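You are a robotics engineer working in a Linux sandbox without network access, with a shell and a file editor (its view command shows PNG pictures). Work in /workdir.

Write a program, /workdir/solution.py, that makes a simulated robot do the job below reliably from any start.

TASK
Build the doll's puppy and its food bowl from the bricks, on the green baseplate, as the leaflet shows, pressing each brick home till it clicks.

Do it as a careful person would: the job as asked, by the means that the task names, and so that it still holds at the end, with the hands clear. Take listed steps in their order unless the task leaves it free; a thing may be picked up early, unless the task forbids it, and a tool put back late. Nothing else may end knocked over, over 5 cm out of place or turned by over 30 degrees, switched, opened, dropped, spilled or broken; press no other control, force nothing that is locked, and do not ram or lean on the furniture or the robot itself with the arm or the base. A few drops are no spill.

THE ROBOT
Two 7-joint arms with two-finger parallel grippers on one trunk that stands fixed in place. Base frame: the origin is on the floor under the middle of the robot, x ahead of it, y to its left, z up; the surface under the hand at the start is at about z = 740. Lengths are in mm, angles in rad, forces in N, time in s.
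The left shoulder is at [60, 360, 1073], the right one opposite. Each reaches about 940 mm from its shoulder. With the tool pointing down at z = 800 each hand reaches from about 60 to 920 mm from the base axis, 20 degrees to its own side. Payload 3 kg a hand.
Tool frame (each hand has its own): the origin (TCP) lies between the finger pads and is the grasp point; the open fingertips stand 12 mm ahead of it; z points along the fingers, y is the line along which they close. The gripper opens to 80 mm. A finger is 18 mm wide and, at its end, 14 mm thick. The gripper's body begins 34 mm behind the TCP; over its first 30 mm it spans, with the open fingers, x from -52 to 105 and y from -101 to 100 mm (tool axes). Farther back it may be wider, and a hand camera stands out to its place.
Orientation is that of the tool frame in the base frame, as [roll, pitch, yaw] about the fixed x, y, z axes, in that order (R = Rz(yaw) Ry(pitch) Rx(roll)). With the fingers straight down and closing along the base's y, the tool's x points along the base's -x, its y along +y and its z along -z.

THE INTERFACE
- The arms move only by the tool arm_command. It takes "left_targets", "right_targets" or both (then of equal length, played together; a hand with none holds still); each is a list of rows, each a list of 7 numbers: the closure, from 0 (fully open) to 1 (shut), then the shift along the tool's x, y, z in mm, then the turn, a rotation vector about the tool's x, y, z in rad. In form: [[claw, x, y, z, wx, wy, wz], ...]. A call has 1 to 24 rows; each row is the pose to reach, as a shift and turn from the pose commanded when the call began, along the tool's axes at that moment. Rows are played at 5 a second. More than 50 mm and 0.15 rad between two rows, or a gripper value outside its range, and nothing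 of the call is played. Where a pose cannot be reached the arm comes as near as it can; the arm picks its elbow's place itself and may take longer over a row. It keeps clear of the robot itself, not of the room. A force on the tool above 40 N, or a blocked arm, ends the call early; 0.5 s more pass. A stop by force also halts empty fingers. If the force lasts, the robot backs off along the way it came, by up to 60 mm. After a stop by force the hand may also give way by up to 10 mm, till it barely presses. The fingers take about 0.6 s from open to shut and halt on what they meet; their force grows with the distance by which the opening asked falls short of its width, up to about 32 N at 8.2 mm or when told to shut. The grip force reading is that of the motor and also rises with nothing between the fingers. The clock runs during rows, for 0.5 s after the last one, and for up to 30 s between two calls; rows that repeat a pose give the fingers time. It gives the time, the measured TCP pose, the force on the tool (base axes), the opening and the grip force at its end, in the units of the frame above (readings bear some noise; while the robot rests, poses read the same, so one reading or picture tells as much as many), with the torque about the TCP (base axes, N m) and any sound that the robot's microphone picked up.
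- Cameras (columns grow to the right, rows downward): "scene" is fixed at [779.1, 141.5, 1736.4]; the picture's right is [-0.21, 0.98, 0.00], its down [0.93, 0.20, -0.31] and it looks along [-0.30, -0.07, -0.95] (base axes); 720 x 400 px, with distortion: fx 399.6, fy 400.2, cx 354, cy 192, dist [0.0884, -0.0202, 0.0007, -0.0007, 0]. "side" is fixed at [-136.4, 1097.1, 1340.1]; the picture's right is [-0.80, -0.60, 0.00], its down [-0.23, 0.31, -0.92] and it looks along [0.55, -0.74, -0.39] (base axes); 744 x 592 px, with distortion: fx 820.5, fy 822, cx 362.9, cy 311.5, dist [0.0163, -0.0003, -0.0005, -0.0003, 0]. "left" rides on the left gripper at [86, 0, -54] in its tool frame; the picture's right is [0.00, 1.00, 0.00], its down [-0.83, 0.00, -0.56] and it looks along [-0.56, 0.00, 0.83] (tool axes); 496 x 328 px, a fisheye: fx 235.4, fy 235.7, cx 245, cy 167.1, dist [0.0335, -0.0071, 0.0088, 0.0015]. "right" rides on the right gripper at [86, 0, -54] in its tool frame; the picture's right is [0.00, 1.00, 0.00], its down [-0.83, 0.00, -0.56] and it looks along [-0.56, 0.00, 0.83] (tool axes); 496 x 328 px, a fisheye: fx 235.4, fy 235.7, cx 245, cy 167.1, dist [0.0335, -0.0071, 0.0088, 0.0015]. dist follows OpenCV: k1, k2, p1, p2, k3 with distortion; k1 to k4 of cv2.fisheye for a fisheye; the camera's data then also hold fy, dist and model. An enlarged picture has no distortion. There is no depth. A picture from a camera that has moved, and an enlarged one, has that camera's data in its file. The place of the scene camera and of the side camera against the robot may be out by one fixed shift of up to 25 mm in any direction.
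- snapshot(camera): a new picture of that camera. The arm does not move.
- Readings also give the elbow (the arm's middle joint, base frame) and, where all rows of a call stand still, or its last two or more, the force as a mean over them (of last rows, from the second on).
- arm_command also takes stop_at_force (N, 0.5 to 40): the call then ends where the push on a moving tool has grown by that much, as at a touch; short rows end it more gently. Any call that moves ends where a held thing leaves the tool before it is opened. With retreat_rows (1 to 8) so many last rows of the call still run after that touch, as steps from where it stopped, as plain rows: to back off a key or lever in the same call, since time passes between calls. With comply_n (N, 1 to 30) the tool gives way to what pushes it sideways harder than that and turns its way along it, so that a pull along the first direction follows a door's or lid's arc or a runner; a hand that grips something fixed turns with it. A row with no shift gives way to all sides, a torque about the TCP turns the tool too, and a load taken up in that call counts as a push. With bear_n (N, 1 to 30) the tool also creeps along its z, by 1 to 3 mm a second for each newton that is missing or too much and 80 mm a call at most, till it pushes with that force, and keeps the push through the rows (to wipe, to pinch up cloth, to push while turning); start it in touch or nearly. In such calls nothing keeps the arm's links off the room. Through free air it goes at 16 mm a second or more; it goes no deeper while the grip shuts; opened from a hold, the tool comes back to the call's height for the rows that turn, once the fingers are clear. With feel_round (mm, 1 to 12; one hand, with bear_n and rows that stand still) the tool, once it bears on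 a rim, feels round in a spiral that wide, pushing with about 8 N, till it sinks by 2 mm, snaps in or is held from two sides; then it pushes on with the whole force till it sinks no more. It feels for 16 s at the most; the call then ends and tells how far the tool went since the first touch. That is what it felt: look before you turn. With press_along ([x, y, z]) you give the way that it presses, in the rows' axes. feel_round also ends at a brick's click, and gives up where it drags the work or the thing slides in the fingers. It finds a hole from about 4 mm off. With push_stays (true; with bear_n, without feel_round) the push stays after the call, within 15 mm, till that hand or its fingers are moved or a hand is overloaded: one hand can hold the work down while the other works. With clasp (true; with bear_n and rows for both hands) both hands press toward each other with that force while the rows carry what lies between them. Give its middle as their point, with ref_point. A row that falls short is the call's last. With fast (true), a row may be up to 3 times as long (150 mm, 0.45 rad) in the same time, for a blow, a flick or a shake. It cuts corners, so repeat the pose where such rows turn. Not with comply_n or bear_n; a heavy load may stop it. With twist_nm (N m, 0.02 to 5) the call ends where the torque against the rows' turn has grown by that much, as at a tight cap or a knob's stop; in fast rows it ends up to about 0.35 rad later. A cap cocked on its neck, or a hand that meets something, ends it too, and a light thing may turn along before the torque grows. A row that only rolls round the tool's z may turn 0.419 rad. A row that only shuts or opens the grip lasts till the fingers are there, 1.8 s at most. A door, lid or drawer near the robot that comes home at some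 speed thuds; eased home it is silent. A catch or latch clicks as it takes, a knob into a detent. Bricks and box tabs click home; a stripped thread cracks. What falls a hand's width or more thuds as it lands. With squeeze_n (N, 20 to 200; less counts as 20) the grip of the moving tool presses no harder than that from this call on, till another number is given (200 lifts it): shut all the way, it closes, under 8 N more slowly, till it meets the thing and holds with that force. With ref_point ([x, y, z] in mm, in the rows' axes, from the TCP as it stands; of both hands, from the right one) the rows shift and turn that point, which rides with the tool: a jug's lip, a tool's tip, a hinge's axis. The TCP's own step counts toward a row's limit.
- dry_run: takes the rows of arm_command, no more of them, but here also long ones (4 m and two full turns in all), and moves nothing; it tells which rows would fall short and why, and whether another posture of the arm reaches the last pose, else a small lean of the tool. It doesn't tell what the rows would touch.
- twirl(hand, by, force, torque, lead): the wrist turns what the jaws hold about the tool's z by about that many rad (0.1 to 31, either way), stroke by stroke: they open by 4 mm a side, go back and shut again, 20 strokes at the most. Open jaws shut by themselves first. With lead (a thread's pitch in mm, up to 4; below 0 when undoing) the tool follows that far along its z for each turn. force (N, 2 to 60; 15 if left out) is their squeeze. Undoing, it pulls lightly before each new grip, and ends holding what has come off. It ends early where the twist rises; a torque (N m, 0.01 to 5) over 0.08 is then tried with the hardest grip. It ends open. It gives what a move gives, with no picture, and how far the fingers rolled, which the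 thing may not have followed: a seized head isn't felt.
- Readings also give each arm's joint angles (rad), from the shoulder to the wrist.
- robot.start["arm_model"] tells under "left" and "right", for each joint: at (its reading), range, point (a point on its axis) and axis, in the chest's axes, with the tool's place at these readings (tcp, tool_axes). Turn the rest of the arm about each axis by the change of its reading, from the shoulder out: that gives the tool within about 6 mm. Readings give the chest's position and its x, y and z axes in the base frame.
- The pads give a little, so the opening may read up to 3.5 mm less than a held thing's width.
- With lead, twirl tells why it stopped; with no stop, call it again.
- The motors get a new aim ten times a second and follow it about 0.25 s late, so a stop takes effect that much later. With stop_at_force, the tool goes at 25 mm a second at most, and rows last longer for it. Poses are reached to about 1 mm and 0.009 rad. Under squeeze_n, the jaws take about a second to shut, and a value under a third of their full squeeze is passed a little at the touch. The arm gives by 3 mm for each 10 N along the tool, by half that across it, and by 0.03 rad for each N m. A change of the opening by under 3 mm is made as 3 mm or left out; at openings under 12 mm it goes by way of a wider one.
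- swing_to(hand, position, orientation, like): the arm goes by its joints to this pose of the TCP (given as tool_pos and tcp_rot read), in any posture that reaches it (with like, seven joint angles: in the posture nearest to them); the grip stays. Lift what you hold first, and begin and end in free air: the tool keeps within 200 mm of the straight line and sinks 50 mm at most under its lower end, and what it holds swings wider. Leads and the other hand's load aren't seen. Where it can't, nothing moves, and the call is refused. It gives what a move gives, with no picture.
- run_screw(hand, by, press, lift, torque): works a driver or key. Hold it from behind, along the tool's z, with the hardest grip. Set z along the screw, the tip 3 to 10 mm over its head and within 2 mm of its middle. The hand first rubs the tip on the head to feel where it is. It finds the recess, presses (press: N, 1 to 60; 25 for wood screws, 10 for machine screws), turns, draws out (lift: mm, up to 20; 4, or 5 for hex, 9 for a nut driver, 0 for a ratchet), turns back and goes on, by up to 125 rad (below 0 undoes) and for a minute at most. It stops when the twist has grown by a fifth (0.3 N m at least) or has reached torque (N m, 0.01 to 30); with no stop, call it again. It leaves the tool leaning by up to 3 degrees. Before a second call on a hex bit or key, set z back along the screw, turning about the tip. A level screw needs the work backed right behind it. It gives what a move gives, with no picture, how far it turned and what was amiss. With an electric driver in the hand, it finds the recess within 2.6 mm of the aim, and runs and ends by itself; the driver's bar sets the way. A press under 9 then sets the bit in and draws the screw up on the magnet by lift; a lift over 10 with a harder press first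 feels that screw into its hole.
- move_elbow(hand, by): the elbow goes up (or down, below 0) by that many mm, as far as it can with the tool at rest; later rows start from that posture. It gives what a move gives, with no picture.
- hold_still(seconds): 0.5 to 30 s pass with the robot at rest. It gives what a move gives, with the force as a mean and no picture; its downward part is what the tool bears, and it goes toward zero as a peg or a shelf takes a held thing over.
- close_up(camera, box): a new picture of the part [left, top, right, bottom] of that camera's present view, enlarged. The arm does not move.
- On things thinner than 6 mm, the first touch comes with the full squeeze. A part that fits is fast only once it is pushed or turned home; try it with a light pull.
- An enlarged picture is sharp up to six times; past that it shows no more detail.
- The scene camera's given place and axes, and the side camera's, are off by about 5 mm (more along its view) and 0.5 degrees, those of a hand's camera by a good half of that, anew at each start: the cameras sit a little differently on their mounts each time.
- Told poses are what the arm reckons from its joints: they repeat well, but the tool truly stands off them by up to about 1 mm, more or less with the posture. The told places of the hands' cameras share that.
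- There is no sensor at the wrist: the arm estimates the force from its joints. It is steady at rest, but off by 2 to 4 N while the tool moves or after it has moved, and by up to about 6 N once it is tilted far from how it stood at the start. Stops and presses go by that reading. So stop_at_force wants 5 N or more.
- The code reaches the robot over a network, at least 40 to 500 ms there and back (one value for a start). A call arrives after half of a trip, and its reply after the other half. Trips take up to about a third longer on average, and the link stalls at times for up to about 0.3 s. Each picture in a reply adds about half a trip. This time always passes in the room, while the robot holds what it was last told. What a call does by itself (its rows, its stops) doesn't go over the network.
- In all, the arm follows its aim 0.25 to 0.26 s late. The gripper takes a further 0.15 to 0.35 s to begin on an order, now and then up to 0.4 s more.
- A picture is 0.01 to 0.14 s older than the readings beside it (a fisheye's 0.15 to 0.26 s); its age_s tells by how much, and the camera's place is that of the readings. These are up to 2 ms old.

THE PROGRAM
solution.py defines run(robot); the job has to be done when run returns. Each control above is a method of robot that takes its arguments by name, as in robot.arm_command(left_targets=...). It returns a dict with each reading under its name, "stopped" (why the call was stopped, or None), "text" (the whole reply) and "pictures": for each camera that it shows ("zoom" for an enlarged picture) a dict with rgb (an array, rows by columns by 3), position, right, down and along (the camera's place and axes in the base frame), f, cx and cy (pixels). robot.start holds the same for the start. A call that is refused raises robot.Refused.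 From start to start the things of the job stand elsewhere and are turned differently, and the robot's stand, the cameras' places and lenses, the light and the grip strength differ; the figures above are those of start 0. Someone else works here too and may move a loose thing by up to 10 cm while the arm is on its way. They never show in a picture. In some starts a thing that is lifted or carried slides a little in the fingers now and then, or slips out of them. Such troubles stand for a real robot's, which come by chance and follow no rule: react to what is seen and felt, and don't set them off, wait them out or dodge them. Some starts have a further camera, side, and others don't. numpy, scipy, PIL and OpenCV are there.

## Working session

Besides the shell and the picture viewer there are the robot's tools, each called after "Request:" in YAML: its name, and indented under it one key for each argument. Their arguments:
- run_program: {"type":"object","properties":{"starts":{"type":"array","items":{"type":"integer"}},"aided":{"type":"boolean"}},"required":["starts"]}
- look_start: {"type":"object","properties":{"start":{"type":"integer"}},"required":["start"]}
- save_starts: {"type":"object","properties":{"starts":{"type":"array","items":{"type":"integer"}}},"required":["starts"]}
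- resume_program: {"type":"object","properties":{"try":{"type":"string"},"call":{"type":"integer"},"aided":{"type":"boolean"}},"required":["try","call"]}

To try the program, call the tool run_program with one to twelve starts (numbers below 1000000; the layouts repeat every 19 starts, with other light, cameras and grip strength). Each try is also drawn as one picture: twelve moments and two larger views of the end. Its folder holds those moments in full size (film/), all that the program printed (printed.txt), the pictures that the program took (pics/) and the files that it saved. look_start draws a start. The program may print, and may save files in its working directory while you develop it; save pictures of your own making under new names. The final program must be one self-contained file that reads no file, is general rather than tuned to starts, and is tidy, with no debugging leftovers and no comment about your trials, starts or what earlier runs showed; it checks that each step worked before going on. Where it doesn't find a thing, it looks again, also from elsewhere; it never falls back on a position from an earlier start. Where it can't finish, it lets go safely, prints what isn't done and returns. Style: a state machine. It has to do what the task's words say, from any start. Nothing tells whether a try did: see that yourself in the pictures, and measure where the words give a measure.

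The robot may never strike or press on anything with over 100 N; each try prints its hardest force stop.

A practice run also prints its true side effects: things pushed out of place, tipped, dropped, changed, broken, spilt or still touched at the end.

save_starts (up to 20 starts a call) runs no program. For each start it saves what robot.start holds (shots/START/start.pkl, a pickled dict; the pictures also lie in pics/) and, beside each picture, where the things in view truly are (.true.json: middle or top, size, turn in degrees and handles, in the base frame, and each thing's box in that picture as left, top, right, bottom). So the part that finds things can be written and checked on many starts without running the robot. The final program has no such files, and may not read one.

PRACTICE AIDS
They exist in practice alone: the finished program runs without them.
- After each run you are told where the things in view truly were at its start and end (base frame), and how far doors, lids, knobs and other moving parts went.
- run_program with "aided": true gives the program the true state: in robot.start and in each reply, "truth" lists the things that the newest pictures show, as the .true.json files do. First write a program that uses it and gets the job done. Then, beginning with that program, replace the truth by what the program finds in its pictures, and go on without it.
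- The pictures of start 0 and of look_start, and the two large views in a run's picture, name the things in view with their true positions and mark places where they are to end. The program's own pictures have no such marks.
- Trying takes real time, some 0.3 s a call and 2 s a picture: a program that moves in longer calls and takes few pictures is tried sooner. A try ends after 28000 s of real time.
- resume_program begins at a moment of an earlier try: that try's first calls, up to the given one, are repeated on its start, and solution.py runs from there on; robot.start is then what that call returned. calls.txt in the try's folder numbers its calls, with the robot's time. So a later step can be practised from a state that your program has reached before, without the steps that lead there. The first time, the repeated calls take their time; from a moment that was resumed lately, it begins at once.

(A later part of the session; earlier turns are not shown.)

Request:
resume_program:
  try: "039_start84"
  call: 792
  aided: true

```text
start 84: the program ran to its end; ended at 1506 s after 105 calls; force stops 0; side effects: none; picture: runs/045_start84/film.png
truly, at the start (base frame, mm): green base plate middle [703.0, 174.0, 745.0], turned 174.0 degrees; white two-by-two brick middle [572.0, -162.0, 752.0], turned 76.0 degrees; white two-by-two brick middle [614.0, 272.0, 752.0], turned 71.0 degrees; orange two-by-two brick middle [584.0, 94.0, 752.0], turned -164.0 degrees; orange two-by-two brick middle [496.0, 85.0, 752.0], turned 109.0 degrees; blue two-by-two brick middle [735.0, 449.0, 752.0], turned 46.0 degrees; yellow two-by-two building tile middle [586.0, -330.0, 743.0], turned -126.0 degrees; white two-by-six building plate middle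 [622.0, 441.0, 745.0], turned 148.0 degrees; orange two-by-four brick middle [853.0, -199.0, 752.0], turned -73.0 degrees; white two-by-two brick middle [575.0, -58.0, 752.0], turned 156.0 degrees; brown two-by-two building tile middle [694.0, 334.0, 743.0], turned -16.0 degrees; orange two-by-two sloped brick middle [532.0, 374.0, 752.0], turned 126.0 degrees; red two-by-two building plate middle [666.0, -204.0, 745.0], turned 168.0 degrees; white two-by-three brick middle [615.0, 31.0, 752.0], turned -160.0 degrees; orange two-by-four building plate middle [691.0, -66.0, 745.0], turned -162.0 degrees; black one-by-two building tile middle [672.0, 271.0, 743.0], turned 126.0 degrees
truly, at the end (base frame, mm): green base plate middle [692.0, 179.0, 745.0], turned 173.0 degrees; white two-by-two brick middle [676.0, 181.0, 803.0], turned 173.0 degrees; white two-by-two brick middle [740.0, 174.0, 758.0], turned 83.0 degrees; orange two-by-two brick middle [676.0, 181.0, 777.0], turned -96.0 degrees; orange two-by-two brick middle [740.0, 174.0, 777.0], turned -97.0 degrees; blue two-by-two brick middle [632.0, 219.0, 758.0], turned 173.0 degrees; yellow two-by-two building tile middle [632.0, 219.0, 769.0], turned -97.0 degrees; white two-by-six building plate middle [708.0, 177.0, 790.0], turned 173.0 degrees; orange two-by-four brick middle [724.0, 176.0, 803.0], turned -7.0 degrees; white two-by-two brick middle [676.0, 181.0, 758.0], turned -96.0 degrees; brown two-by-two building tile middle [708.0, 177.0, 814.0], turned -7.0 degrees; orange two-by-two sloped brick middle [740.0, 174.0, 822.0], turned 173.0 degrees; red two-by-two building plate middle [676.0, 181.0, 816.0], turned -7.0 degrees; white two-by-three brick middle [668.0, 182.0, 829.0], turned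 -7.0 degrees; orange two-by-four building plate middle [676.0, 181.0, 841.0], turned -97.0 degrees; black one-by-two building tile middle [652.0, 184.0, 839.0], turned 83.0 degrees
1359 a piece is loose on its seat
1401 mend 17 {'click': 18, 'pop': 0} -> {'click': 18, 'pop': 0} unfast 2
1418 mend 16 {'click': 18, 'pop': 0} -> {'click': 18, 'pop': 0} unfast 2
1437 mend 14 {'click': 18, 'pop': 0} -> {'click': 19, 'pop': 0} unfast 1
1456 mend 19 {'click': 19, 'pop': 0} -> {'click': 19, 'pop': 0} unfast 1
1480 mend 11 {'click': 19, 'pop': 0} -> {'click': 19, 'pop': 0} unfast 1
1501 mend 9 {'click': 19, 'pop': 0} -> {'click': 19, 'pop': 0} unfast 1
built 20 troubles 0 real 130
```

```bash
cd /workdir && ls && wc -l src/*.py && cat build.sh
```

```text
__pycache__
b1.py
b2.py
b3.py
base.py
bp0.py
bp1.py
bp2.py
bp3.py
bp4.py
bp5.py
build.sh
cases.py
d1.py
d10.py
d11.py
d12.py
d13.py
d14.py
d15.py
d16.py
d17.py
d18.py
d19.py
d2.py
d20.py
d21.py
d22.py
d3.py
d4.py
d5.py
d6.py
d7.py
d8.py
d9.py
dv.py
e1.py
e2.py
e3.py
e4.py
e5.py
ed.py
endm.py
ev.py
final_036.py
final_037.py
final_038.py
h1.out
h1.py
h2.py
l1.py
l2.py
lay.pkl
ld.py
lf0.py
lf1.py
lf2.py
lf3.py
mem1.py
mkres.py
mont.py
mp1.py
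p1.py
p2.py
p3.py
p4.py
p5.py
pe.py
pics
pl.py
probe_head.py
pst.py
pv.py
r1.py
r2.py
r3.py
raw.py
rs.py
runs
sa.txt
sb.txt
scans.pkl
sh.py
sh2.py
shots
show.py
solution.py
src
src_018
src_019
src_022
src_028
src_030
src_030b
src_034
src_035
src_037
src_038
st1.py
st2.py
start0
t1.py
v
x0.py
x1.py
x2.py
x3.py
x4.py
x5.py
xm.py
xp.py
xr.py
   299 src/a_model.py
   206 src/b_vision.py
   314 src/c_finding.py
   136 src/c_strays.py
   223 src/d_arm.py
   499 src/e_planning.py
   526 src/f_builder.py
   116 src/z_dev.py
  2319 total
#!/bin/bash
# build.sh final | build.sh [experiment.py]
cd /workdir
if [ "$1" = final ]; then cat src/[a-y]_*.py > solution.py
else cat src/[a-y]_*.py > solution.py; sed "/^#EXPERIMENT/r ${1:-/dev/null}" src/z_dev.py >> solution.py; fi
python3 -m py_compile solution.py && wc -l solution.py
## 038 (final_038.py, src_038; holding check): unaided 60,61,62,64,66,67,1013,20482,314159,271828,161803,999999 -> 12/12
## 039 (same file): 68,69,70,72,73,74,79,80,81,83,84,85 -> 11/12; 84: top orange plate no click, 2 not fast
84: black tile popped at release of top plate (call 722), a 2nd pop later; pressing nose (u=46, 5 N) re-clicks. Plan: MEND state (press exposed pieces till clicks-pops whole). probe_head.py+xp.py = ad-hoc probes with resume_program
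```

```bash
cd /workdir && cat src/f_builder.py
```

```text
# ---------------------------------------------------------------- the state machine

SURVEY_HEIGHT = TABLE + 320
SURVEY_SHIFTS = [(0, 0), (50, -110), (-30, 110)]
HOVER, PERCHED = 5.3, 4.2   # a piece's height over its seat: just clear of the studs, and resting on them
STIFFNESS = 2.0             # N of push for each mm by which the aim is lowered
MOST_ATTEMPTS = 6           # at pressing one piece home before it is set down and taken anew
MOST_MENDS = 4              # rounds of pressing the built pieces again
MOST_DETOURS = 40           # troubles, pushes and set-downs in all


class State(Enum):
    CALIBRATE = auto()   # find each camera's place on its hand
    SURVEY = auto()      # look over the whole table
    HUNT = auto()        # look closely for a missing piece
    CHOOSE = auto()      # plan the next move, in the leaflet's order
    REACH = auto()       # go to the piece and check that it is still there
    SLIDE = auto()       # push a hemmed-in piece into the open
    GRASP = auto()       # take the piece
    SET_DOWN = auto()    # leave it where it can be taken better
    APPROACH = auto()    # carry it over its seat and check the baseplate
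    ALIGN = auto()       # line it up with the studs
    PRESS = auto()       # press it till it clicks
    RELEASE = auto()     # let go and rise
    VERIFY = auto()      # check that it sits on its seat and has clicked
    TAMP = auto()        # press it again from above
    MEND = auto()        # press the built pieces again, as one of them is loose
    RECOVER = auto()     # back off and look at what has changed
    FINISH = auto()      # let go, take the hands away and report
    DONE = auto()


class Builder:
    """Each state is a method of the same name that does one step and returns the next state."""

    def __init__(self, robot):
        self.robot, self.heard, self.state = robot, Counter(), State.CALIBRATE
        self.hands = [Hand(robot, side, self.heard) for side in ("left", "right")]
        self.table = Table(self.hands)
        self.job = self.sighting = None
        self.suspects, self.presses = [], []
        self.taken = self.held = self.target = None
        self.surveys = self.detours = self.attempts = self.tamps = self.mends = 0
        self.joints_before = None
        self.skew = 0.0

    def run(self):
        while self.state is not State.DONE:
            step = self.state.name.lower()
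            try:
                self.state = getattr(self, step)()
            except Exception as trouble:
                print(f"{step}: {trouble}")
                self.detours += 1
                self.state = self.state_after_trouble()

    def state_after_trouble(self):
        if self.state is State.FINISH:
            return State.DONE
        return State.FINISH if self.detours > MOST_DETOURS + 3 else State.RECOVER

    @property
    def joints(self):
        """How many pieces are fast: each clicks as it goes home and pops if it comes loose."""
        return self.heard["click"] - self.heard["pop"]

    @property
    def unfast(self):
        """How many of the built pieces are not fast."""
        return len(self.table.built) - self.joints

    @property
    def all_fast(self):
        """Whether the piece in work has clicked, and so has anything loose that can be pressed through it."""
        clicked = self.joints_before is not None and self.joints > self.joints_before
        return clicked and (self.job.seat.overhanging or self.unfast < 0)

    # ------------------------------------------------------------ moving and looking

    @property
    def load(self):
        return None if self.held is None else (self.job.piece.kind.shape, self.held)

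    def park(self, hand):
        if np.linalg.norm(offset(hand.pose, hand.rest)[:3]) > 20:
            hand.move(*self.table.way(hand, hand.rest, self.load))
        hand.untwist()

    def travel(self, hand, target):
        for other in self.hands:
            if other is not hand or hand.elbow_drift > 1.2:
                self.park(other)
        hand.move(*self.table.way(hand, target, self.load))
        hand.raise_elbow()

    def scan(self, hand, station, low, high):
        """Looks down on a rectangle of the table from above a station (x, y)."""
        self.travel(hand, hand.within_reach(shift(*station, SURVEY_HEIGHT) @ FINGERS_DOWN))
        plan = hand.photograph_table(np.array(low, float), np.array(high, float))
        labels = colour_labels(plan)
        if self.load and hand is self.job.hand:
            labels[cv2.dilate(silhouettes(plan, [(self.load[0], hand.pose @ self.held)]), disc(30)) > 0] = UNSEEN
        return plan, labels

    def scan_round(self, hand, pose):
        centre = pose[:2, 3]
        station = centre + [-90, 0] + SURVEY_SHIFTS[self.detours % len(SURVEY_SHIFTS)]
        return [self.scan(hand, station, centre - 210, centre + 210)]

    def look_round(self, place):
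        """Pictures of a place and of what may lie over it, from several sides."""
        hand = min(self.hands, key=lambda hand: np.linalg.norm(place - hand.shoulder))
        points = self.table.obstacles()
        top = nearby(points, shift(*place), 70)[:, 2].max(initial=TABLE)
        views = []
        for angle in np.array([-2.1, -0.7, 0.7, 2.1]) + 0.3 * (self.detours % 3 - 1):
            yaw = hand.azimuth(place) - hand.sign * ROLL_MIDDLE + angle
            for height in max(top + 55, TABLE + 110) + np.arange(0, 90, 30):
                tool = hand.within_reach(level(*place[:2], height, yaw) @ FINGERS_DOWN @ shift(x=25))
                if clearance(tool, WIDEST, points) > 20:
                    self.travel(hand, tool)
                    views.append(hand.photograph(np.array([[*place[:2], TABLE], [*place[:2], top]]), 85.0))
                    break
        return views

    def suspect(self, scans, kinds, last):
        """Notes where pieces of these kinds may lie, going by plan views and by the pose where they were last."""
        known, self.suspects = self.table.known(), []
        for kind in kinds:
            glimpses = [piece.pose[:3, 3] for piece in self.table.loose if piece.kind is kind and piece not in known]
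            self.suspects += [(kind, place) for place in suspect_places(scans, kind, last[:3, 3], glimpses, known)]

    def next_search(self):
        """The state that follows a search, going by what is still missing."""
        missing = self.table.missing()
        self.suspects = [(kind, place) for kind, place in self.suspects if kind in missing]
        if self.suspects:
            return State.HUNT
        return State.SURVEY if missing and self.surveys < len(SURVEY_SHIFTS) else State.CHOOSE

    def neighbours(self, piece):
        return [other.body for other in self.table.loose
                if other is not piece and apart(other.pose, piece.pose) < 110] + self.table.bodies()

    def look_at_piece(self, hand, piece):
        """A picture of the place where a piece is expected, and what stands there most likely."""
        view = hand.photograph(apply(piece.pose, piece.kind.shape.hull), 14.0)
        fits = [fit_piece(view, kind, piece.pose @ turn(z=angle), 7.0, self.neighbours(piece))
                for kind in KINDS if kind.colour == piece.kind.colour
                for angle in np.arange(0, kind.shape.period - 0.1, QUARTER)]
        return view, max(fits, key=lambda fit: fit.score + 0.05 * (fit.kind is piece.kind))

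    def edges_of(self, piece, view, pose):
        parts = [(piece.kind.shape, np.eye(4))]
        return visible_edges(view, parts, pose, self.neighbours(piece))

    def look_at_baseplate(self, hand):
        """Corrects the baseplate's pose, which must be about what it was."""
        table = self.table
        view = hand.photograph(np.vstack([apply(at, shape.hull) for shape, at in table.bodies()]), 10.0)
        others = [(self.load[0], hand.pose @ self.held)] if self.load else []
        pose, score = fit_standing(view, table.parts(), table.base, 7.0, others)
        if score < CLEARLY or best_row(view, table.parts(), pose, others) is not pose:
            raise Trouble("the baseplate is not where it was")
        table.base = levelled(pose, TABLE)

    def see_source(self):
        """The pose of the piece that stands between the open fingers."""
        job, kind = self.job, self.job.piece.kind
        view = job.hand.photograph(apply(job.source, kind.shape.hull), 10.0)
        edges = self.edges_of(job.piece, view, job.source)
        start = search_pose(view, edges, job.source, [2.4, 2.4, 0, 0, 0, 0], 0.4)
        source = refine_pose([self.sighting, (view, edges)], start, job.source, [2, 2, 1, 0.004, 0.004, 0.05])
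        if balanced_support(view, edges, source) < 0.3:
            raise Trouble(f"the {kind.name} is not between the fingers")
        return source

    def see_load(self, view):
        """Whether the held piece is seen; it is measured from how it was taken, unless it has slid since."""
        hand, kind = self.job.hand, self.job.piece.kind
        if not hand.holding:
            raise Trouble(f"the {kind.name} has slipped out of the fingers")

        def fit(pose, spread):
            edges = visible_edges(view, [(kind.shape, self.taken)], pose, self.table.bodies())
            pose = refine_pose([(view, edges)], pose, pose, spread)
            return edges, pose, balanced_support(view, edges, pose)

        edges, pose, score = fit(hand.pose, [0.2, 0.5, 0.2, 0.008, 0.012, 0.008])
        self.held = inverse(hand.pose) @ pose @ self.taken
        shifted = np.hypot(*offset(hand.pose, pose)[[0, 2]]) > 0.8
        if shifted or score < 0.6:
            start = search_pose(view, edges, hand.pose, [6, 0, 13, 0, 0.25, 0])
            _, slid, better = fit(start, [1, 0.5, 1, 0.008, 0.03, 0.008])
            close = np.linalg.norm(offset(pose, slid) * [1, 1, 1, 40, 40, 40]) < 3
            if better - score > (0.1 if not shifted else -0.02 if close else 0.06):
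                self.taken = self.held = inverse(hand.pose) @ slid @ self.taken
                score = better
        return score > 0.3

    def see_seat(self, view, seat, pose, others):
        """The pose of a seat, from the edges of the pieces round it."""
        parts = [(shape, inverse(seat.pose) @ at) for shape, at in self.table.parts()]
        edges = visible_edges(view, parts, pose, others)
        start = search_pose(view, edges, pose, [3.0, 3.0, 0, 0, 0, 0], 0.5)
        upright = levelled(pose, TABLE + seat.pose[2, 3])
        pose = refine_pose([(view, edges)], start, upright, [2, 2, 0.6, 0.004, 0.004, 0.02])
        if balanced_support(view, edges, pose) < 0.36:
            raise Trouble("the puppy is not where it was")
        return pose

    def sight(self):
        """Measures the held piece and its seat in one picture."""
        hand, seat = self.job.hand, self.job.seat
        places = hand.pose @ self.held, self.target, raised(self.target, -BRICK)
        view = hand.photograph(np.vstack([apply(place, seat.kind.shape.hull) for place in places]), 12.0)
        if not self.see_load(view):
            raise Trouble(f"the {seat.kind.name} is not in the fingers as it should be")
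        self.target = self.see_seat(view, seat, self.target, [(seat.kind.shape, hand.pose @ self.held)])

    def misfit(self):
        """The held piece's shift and turn from its seat."""
        return offset(self.target, self.job.hand.pose @ self.held)

    def gap(self):
        """The held piece's height over its seat if it is in line with it, however far off the camera it is."""
        hand, error = self.job.hand, self.misfit()
        ray = offset(self.target, hand.pose @ hand.mount)[:3] - [0, 0, self.job.seat.kind.shape.height]
        return error[2] - ray[2] * (error[:2] @ ray[:2]) / (ray[:2] @ ray[:2])

    def over_seat(self, gap, stand_off=0.0):
        """The tool pose that holds the piece over its seat, standing off from pieces beside it."""
        aside = stand_off * self.table.open_side(self.job.seat)
        return self.target @ shift(*aside, gap) @ inverse(self.held)

    def push_home(self, idle, studs, at_end):
        """Bears down stroke by stroke, as hard as so many studs call for, but too gently to lever an overhang off."""
        hand, pops = self.job.hand, self.heard["pop"]
        stroke, hardest = (1.5, 9.5) if self.job.seat.overhanging else (4.0, 4 + 2.5 * studs + 1.5 * self.attempts)
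        for _ in range(9):
            lacking = hardest - (hand.push - idle)
            if lacking < 0 or self.heard["pop"] > pops or at_end():
                break
            hand.bear_down(min(stroke, 1 + lacking / STIFFNESS))

    def press_from_above(self, tool, studs, at_end):
        """Comes down with the shut fingers to a pose on top of a piece, pushes, and goes back."""
        hand, above = self.job.hand, self.job.hand.pose
        hand.set_opening(0)
        hand.touch_down(raised(tool, 2.0), stride=6)
        self.push_home(hand.push, studs, at_end)
        hand.move(above, stride=6)

    # ------------------------------------------------------------ the states

    def calibrate(self):
        for hand in self.hands:
            for x in (None, 520, 400):
                if x is not None:
                    hand.move(shift(x, hand.pose[1, 3], SURVEY_HEIGHT) @ FINGERS_DOWN)
                if hand.calibrate():
                    break
            else:
                print(f"the {hand.side} camera could not be checked against its fingers")
        return State.SURVEY

    def survey(self):
        dx, dy = SURVEY_SHIFTS[self.surveys % len(SURVEY_SHIFTS)]
        self.surveys += 1
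        scans = []
        for hand in self.hands:
            ys = sorted([-130 * hand.sign, 660 * hand.sign])
            for x, xs in ((440, (290, 760)), (690, (560, 1050))):
                station = x + dx, (260 + dy) * hand.sign
                scans.append(self.scan(hand, station, *zip(xs, ys)))
        self.table.take_stock(scans)
        if self.table.base is None:
            print("the green baseplate was not found")
            return State.SURVEY if self.surveys < 2 * len(SURVEY_SHIFTS) else State.FINISH
        self.table.take_surroundings(scans)
        if self.surveys > 1:
            self.suspect(scans, self.table.missing(), self.table.base)
        return self.next_search()

    def hunt(self):
        """Looks closely at a place where a missing piece may lie, in whatever pose."""
        table, (kind, place) = self.table, self.suspects.pop(0)
        views = self.look_round(place)
        piece = find_stray(views, kind, place, table.known(), table.bodies()) if len(views) > 1 else None
        if piece is not None:
            table.admit(piece)
        return self.next_search()

    def choose(self):
        self.joints_before = None
        if self.unfast > 2:
            print("the puppy has come apart")
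            return State.FINISH
        if self.unfast > 0 and self.mends < MOST_MENDS:
            print("a piece is loose on its seat")
            self.mends += 1
            self.attempts, self.presses = self.mends, self.table.presses()
            return State.MEND
        if not self.table.open_seats or self.detours > MOST_DETOURS:
            return State.FINISH
        self.job = self.table.next_job()
        if self.job is not None:
            return State.REACH
        if self.surveys < 2 * len(SURVEY_SHIFTS):
            return State.SURVEY
        print(f"no {self.table.open_seats[0].kind.name} can be found and taken")
        return State.FINISH

    def reach(self):
        job, hand, table = self.job, self.job.hand, self.table
        piece, expected, planned = job.piece, job.piece.kind, job.source
        hand.opening = job.opening
        table.tried.append(job.tool)
        self.travel(hand, drawn_back(job.tool))
        if not piece.astray:
            view, seen = self.look_at_piece(hand, piece)
            if seen.score < CLEARLY:
                table.loose.remove(piece)
                raise Trouble(f"the {expected.name} is not where it was")
            piece.kind, piece.pose, piece.score = seen.kind, seen.pose, seen.score
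            job.source = seen.pose_like(planned)
            if (seen.kind is not expected or np.linalg.norm(offset(planned, job.source)[3:]) > 0.2
                    or clearance(job.tool, job.opening, table.obstacles(piece)) < 0):
                return State.CHOOSE
            self.sighting = view, self.edges_of(piece, view, job.source)
            hand.move(drawn_back(job.tool, 24))
        return State.SLIDE if job.sliding else State.GRASP

    def slide(self):
        job, hand = self.job, self.job.hand
        self.table.loose.remove(job.piece)
        self.detours += 1
        hand.touch_down(drawn_back(job.tool, 4.5), stride=6)
        hand.play(hand.route(job.tool, job.spot @ job.grip.hold, stride=4), stop_at_force=14)
        return State.RECOVER

    def grasp(self):
        job, hand, kind = self.job, self.job.hand, self.job.piece.kind
        self.table.loose.remove(job.piece)
        hand.touch_down(job.tool)
        source = job.source if job.piece.astray else self.see_source()
        hand.set_opening(0)
        if not (hand.holding if job.piece.astray else -3.6 < hand.width - job.grip.width < 1.5):
            raise Trouble(f"the fingers did not close on the {kind.name}")
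        self.table.tried.pop()
        unsquared = offset(hand.pose, source @ job.grip.hold)
        self.taken = self.held = moved(np.eye(4), unsquared * [1, 0, 1, 0, 1, 0]) @ inverse(job.grip.hold)
        self.attempts, self.tamps, self.skew = 0, 0, 0.0
        if job.piece.astray:
            hand.move(raised(hand.pose, 6), drawn_back(raised(hand.pose, 6)), stop_at_force=15)
        return State.APPROACH if job.seat else State.SET_DOWN

    def set_down(self):
        job, hand, piece = self.job, self.job.hand, self.job.piece
        if job.spot is None:
            job.spot = next(islice(self.table.set_downs(job), 5 * self.attempts, None), job.source)
        tool = job.spot @ job.grip.hold
        self.travel(hand, raised(tool, 32))
        seen = not piece.astray and self.see_load(
            hand.photograph(apply(hand.pose @ self.held, piece.kind.shape.hull), 14.0))
        tool = raised(tool, max(0.0, TABLE + 0.4 - apply(tool @ self.held, piece.kind.shape.hull)[:, 2].min()))
        hand.touch_down(tool, short=30)
        hand.set_opening(job.opening)
        pose, self.held = hand.pose @ self.held, None
        hand.move(drawn_back(hand.pose), stride=12)
        self.detours += 1
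        if seen and pose[2, 3] < TABLE + 3:
            self.table.loose.append(Piece(piece.kind, levelled(pose, TABLE), piece.score))
            return State.CHOOSE
        self.suspects = [(piece.kind, pose[:3, 3])]
        return State.HUNT

    def approach(self):
        job, hand, table = self.job, self.job.hand, self.table
        gap = max(30.0, table.top + 14 - job.seat.pose[2, 3])
        self.target = table.base @ job.seat.pose
        if hand.slack(self.over_seat(0)) < 2:
            return State.SET_DOWN
        self.travel(hand, self.over_seat(gap))
        self.look_at_baseplate(hand)
        self.target = table.base @ job.seat.pose
        self.sight()
        if room_at_seat(self.over_seat(0), job.grip, table.obstacles()) < -0.5:
            return State.SET_DOWN
        return State.ALIGN

    def align(self):
        hand, seat = self.job.hand, self.job.seat
        self.attempts += 1
        if self.attempts > MOST_ATTEMPTS:
            raise Trouble(f"the {seat.kind.name} does not go in")
        for gap, stand_off in ((BRICK + 6, 2.0), (10.0, 1.6), (HOVER, 1.2)):
            if self.misfit()[2] > gap + 3:
                hand.touch_down(self.over_seat(gap, stand_off), stride=8)
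                self.sight()
        if np.linalg.norm(self.misfit()[3:]) > ROW_TURN:
            raise Trouble(f"the {seat.kind.name} has turned in the fingers")
        for tolerance in np.arange(0.25, 0.6, 0.04):
            wanted = self.over_seat(HOVER + max(0.0, self.skew / 1.5), 0.3) @ shift(x=self.skew)
            error = offset(wanted @ self.held, hand.pose @ self.held)
            if np.hypot(*error[:2]) + 0.7 * abs(error[5]) * max(seat.kind.shape.half) < tolerance:
                break
            hand.nudge(wanted)
        if self.table.open_side(seat).any():
            hand.sink(0.0, (self.over_seat(0, -0.5) - self.over_seat(0, 0.3))[:2, 3])
        return State.PRESS

    def press(self):
        hand = self.job.hand
        hover, idle = hand.aim, hand.push
        self.joints_before = self.joints
        hand.sink(self.misfit()[2] - 3.0)
        self.sight()
        for _ in range(3):
            before = self.gap()
            self.push_home(idle, self.job.seat.studs, lambda: self.gap() < (1.5 if self.all_fast else -1.5))
            hand.bear_down(min(0.0, hand.aim[2, 3] - hand.pose[2, 3] + 1.5))
            self.sight()
            if self.all_fast or abs(self.gap()) < 1.3:
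                return State.RELEASE
            if self.gap() > max(3.0, before - 0.5):
                self.skew = np.clip(1.5 * (self.misfit()[2] - PERCHED), -self.attempts, self.attempts)
                self.skew += (0, 0, 0.5, -0.5)[self.attempts % 4]
                break
        hand.sink(hand.aim[2, 3] - hover[2, 3])
        self.sight()
        return State.ALIGN

    def release(self):
        hand = self.job.hand
        hand.set_opening(self.job.grip.width + RELEASE)
        self.held = None
        hand.move(raised(hand.pose, 34), stride=12)
        return State.VERIFY

    def verify(self):
        hand, table, seat = self.job.hand, self.table, self.job.seat
        shape = seat.kind.shape
        view = hand.photograph(np.vstack([apply(raised(self.target, up), shape.hull) for up in (0, -BRICK)]), 14.0)
        self.target = self.see_seat(view, seat, self.target, [(shape, self.target)])
        edges = visible_edges(view, [(shape, np.eye(4))], self.target, table.bodies())
        pose = refine_pose([(view, edges)], self.target, self.target, [1, 1, 1, 0.01, 0.01, 0.02], 1.5)
        error = np.linalg.norm(offset(self.target, pose)[:3]) if balanced_support(view, edges, pose) > 0.3 else np.inf
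        if not self.all_fast and error < 4 and self.tamps < 2:
            return State.TAMP
        if error > 1.5:
            raise Trouble(f"the {seat.kind.name} does not sit on its seat")
        table.base = levelled(self.target @ inverse(seat.pose), TABLE)
        table.built.append(seat)
        self.surveys = 0
        return State.CHOOSE

    def tamp(self):
        """Presses a piece that is on its seat, but not yet fast, with the shut fingers."""
        job, shape = self.job, self.job.seat.kind.shape
        self.tamps += 1
        self.attempts += 1
        on_top = self.target @ shift(*shape.crown, shape.top - tip_height(shape)) @ job.grip.hold
        self.press_from_above(on_top, job.seat.studs, lambda: self.all_fast)
        job.hand.set_opening(job.grip.width + RELEASE)
        return State.VERIFY

    def mend(self):
        """Presses one built piece after another, and those under it, till whatever is loose has clicked."""
        if self.unfast <= 0 or not self.presses:
            return State.CHOOSE
        job = self.job = self.presses.pop(0)
        self.travel(job.hand, raised(job.tool, TABLE + self.table.top + TIP + 24 - job.tool[2, 3]))
        job.hand.set_opening(WIDEST / 2)
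        self.look_at_baseplate(job.hand)
        job.source = self.table.base @ job.seat.pose
        self.press_from_above(job.tool, max(seat.studs for seat in PLAN), lambda: self.unfast <= 0)
        return State.MEND

    def recover(self):
        for hand in self.hands:
            hand.come_to_rest()
        if self.job is None:
            return State.SURVEY
        job, hand = self.job, self.job.hand
        holding = self.held is not None and hand.holding and not self.all_fast
        fallen = not holding and (self.held is not None or job.piece.astray)
        if not holding:
            self.held = None
            if hand.holding:
                hand.set_opening(hand.width + RELEASE)
        if self.all_fast and job.seat in self.table.open_seats:
            self.table.built.append(job.seat)
        self.joints_before, last = None, hand.pose
        if last[2, 3] < SURVEY_HEIGHT - 60:
            hand.move(raised(last, 35) if holding else drawn_back(raised(last, 3), 32))
        scans = self.scan_round(hand, last)
        if fallen:
            self.table.locate_baseplate(scans)
        else:
            self.table.take_stock(scans)
        if not holding:
            self.suspect(scans, [job.piece.kind], last)
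            return self.next_search()
        self.attempts, job.spot = self.attempts + 1, None
        return State.APPROACH if job.seat and self.attempts < 4 else State.SET_DOWN

    def finish(self):
        for hand in self.hands:
            with suppress(Trouble, self.robot.Refused):
                if self.held is not None and hand is self.job.hand:
                    hand.touch_down(raised(hand.pose, TABLE - hand.pose[2, 3]), np.inf, stride=2.5)
                    hand.set_opening(hand.width + RELEASE)
                    self.held = None
                    hand.move(drawn_back(hand.pose))
            with suppress(Trouble, self.robot.Refused):
                self.park(hand)
        for seat in self.table.open_seats:
            print(f"not done: step {seat.step}, {seat.kind.name}")
        if self.unfast > 0:
            print(f"not done: {self.unfast} of the pieces did not click home")
        return State.DONE


def run(robot):
    Builder(robot).run()
```

```bash
cd /workdir && cp final_038.py solution.py && ls runs | tail -30 && ls runs/039_start84 && cat runs/039_start84/printed.txt && sed -n 690,795p runs/039_start84/calls.txt | cut -c1-200
```

```text
038_start1013
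038_start161803
038_start20482
038_start271828
038_start314159
038_start60
038_start61
038_start62
038_start64
038_start66
038_start67
038_start999999
039_start68
039_start69
039_start70
039_start72
039_start73
039_start74
039_start79
039_start80
039_start81
039_start83
039_start84
039_start85
040_start84
041_start84
042_start84
043_start84
044_start84
045_start84
calls.txt
film
film.png
pics
printed.txt
solution.py
approach: the left hand was stopped in row 24 (left hand): the held thing left the tool; the commanded pose is now the measured one
the orange 2x4 plate sits on its seat, but no click was heard
not done: 2 of the pieces did not click home
690 1165.4 s arm_command
691 1167.1 s arm_command
692 1167.5 s close_up
693 1171.7 s arm_command
694 1172.1 s close_up
695 1174.1 s arm_command
696 1176.2 s arm_command
697 1176.5 s close_up
698 1178.6 s arm_command
699 1181.8 s arm_command
700 1182.2 s close_up
701 1183.5 s close_up
702 1185.8 s arm_command
703 1186.2 s close_up
704 1187.8 s arm_command
705 1188.1 s close_up
706 1189.7 s arm_command
707 1191.0 s arm_command
708 1192.3 s arm_command
709 1193.6 s arm_command
710 1194.8 s arm_command
711 1196.1 s arm_command
712 1197.4 s arm_command
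713 1198.7 s arm_command
714 1200.1 s arm_command
715 1200.5 s close_up
716 1202.5 s arm_command
717 1204.2 s arm_command
718 1205.9 s arm_command
719 1207.6 s arm_command
720 1209.9 s arm_command
721 1210.2 s close_up
722 1212.5 s arm_command
723 1214.2 s arm_command
724 1214.6 s close_up
725 1216.4 s arm_command
726 1218.5 s arm_command
727 1220.2 s arm_command
728 1221.9 s arm_command
729 1223.5 s arm_command
730 1225.2 s arm_command
731 1226.5 s arm_command
732 1229.2 s arm_command
733 1230.7 s arm_command
734 1231.1 s close_up
735 1233.1 s arm_command
736 1235.2 s arm_command
737 1236.8 s arm_command
738 1238.5 s arm_command
739 1240.2 s arm_command
740 1241.9 s arm_command
741 1243.4 s arm_command
742 1244.7 s arm_command
743 1247.3 s arm_command
744 1248.8 s arm_command
745 1249.2 s close_up
746 1253.4 s arm_command
747 1253.8 s close_up
748 1255.4 s arm_command
749 1257.4 s arm_command
750 1257.8 s close_up
751 1260.0 s arm_command
752 1264.0 s arm_command
753 1264.3 s close_up
754 1265.7 s close_up
755 1267.3 s arm_command
756 1267.7 s close_up
757 1269.6 s arm_command
758 1270.0 s close_up
759 1271.6 s arm_command
760 1272.0 s close_up
761 1273.6 s arm_command
762 1274.8 s arm_command
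763 1276.1 s arm_command
764 1276.5 s close_up
765 1278.5 s arm_command
766 1280.2 s arm_command
767 1281.8 s arm_command
768 1283.1 s arm_command
769 1285.2 s arm_command
770 1285.6 s close_up
771 1287.3 s arm_command
772 1289.0 s arm_command
773 1289.4 s close_up
774 1291.2 s arm_command
775 1293.0 s arm_command
776 1294.7 s arm_command
777 1296.4 s arm_command
778 1298.1 s arm_command
779 1299.3 s arm_command
780 1301.6 s arm_command
781 1303.3 s arm_command
782 1303.7 s close_up
783 1305.4 s arm_command
784 1307.3 s arm_command
785 1309.0 s arm_command
786 1310.7 s arm_command
787 1312.4 s arm_command
788 1313.9 s arm_command
789 1316.2 s arm_command
790 1317.6 s arm_command
791 1318.0 s close_up
792 1322.6 s arm_command
```

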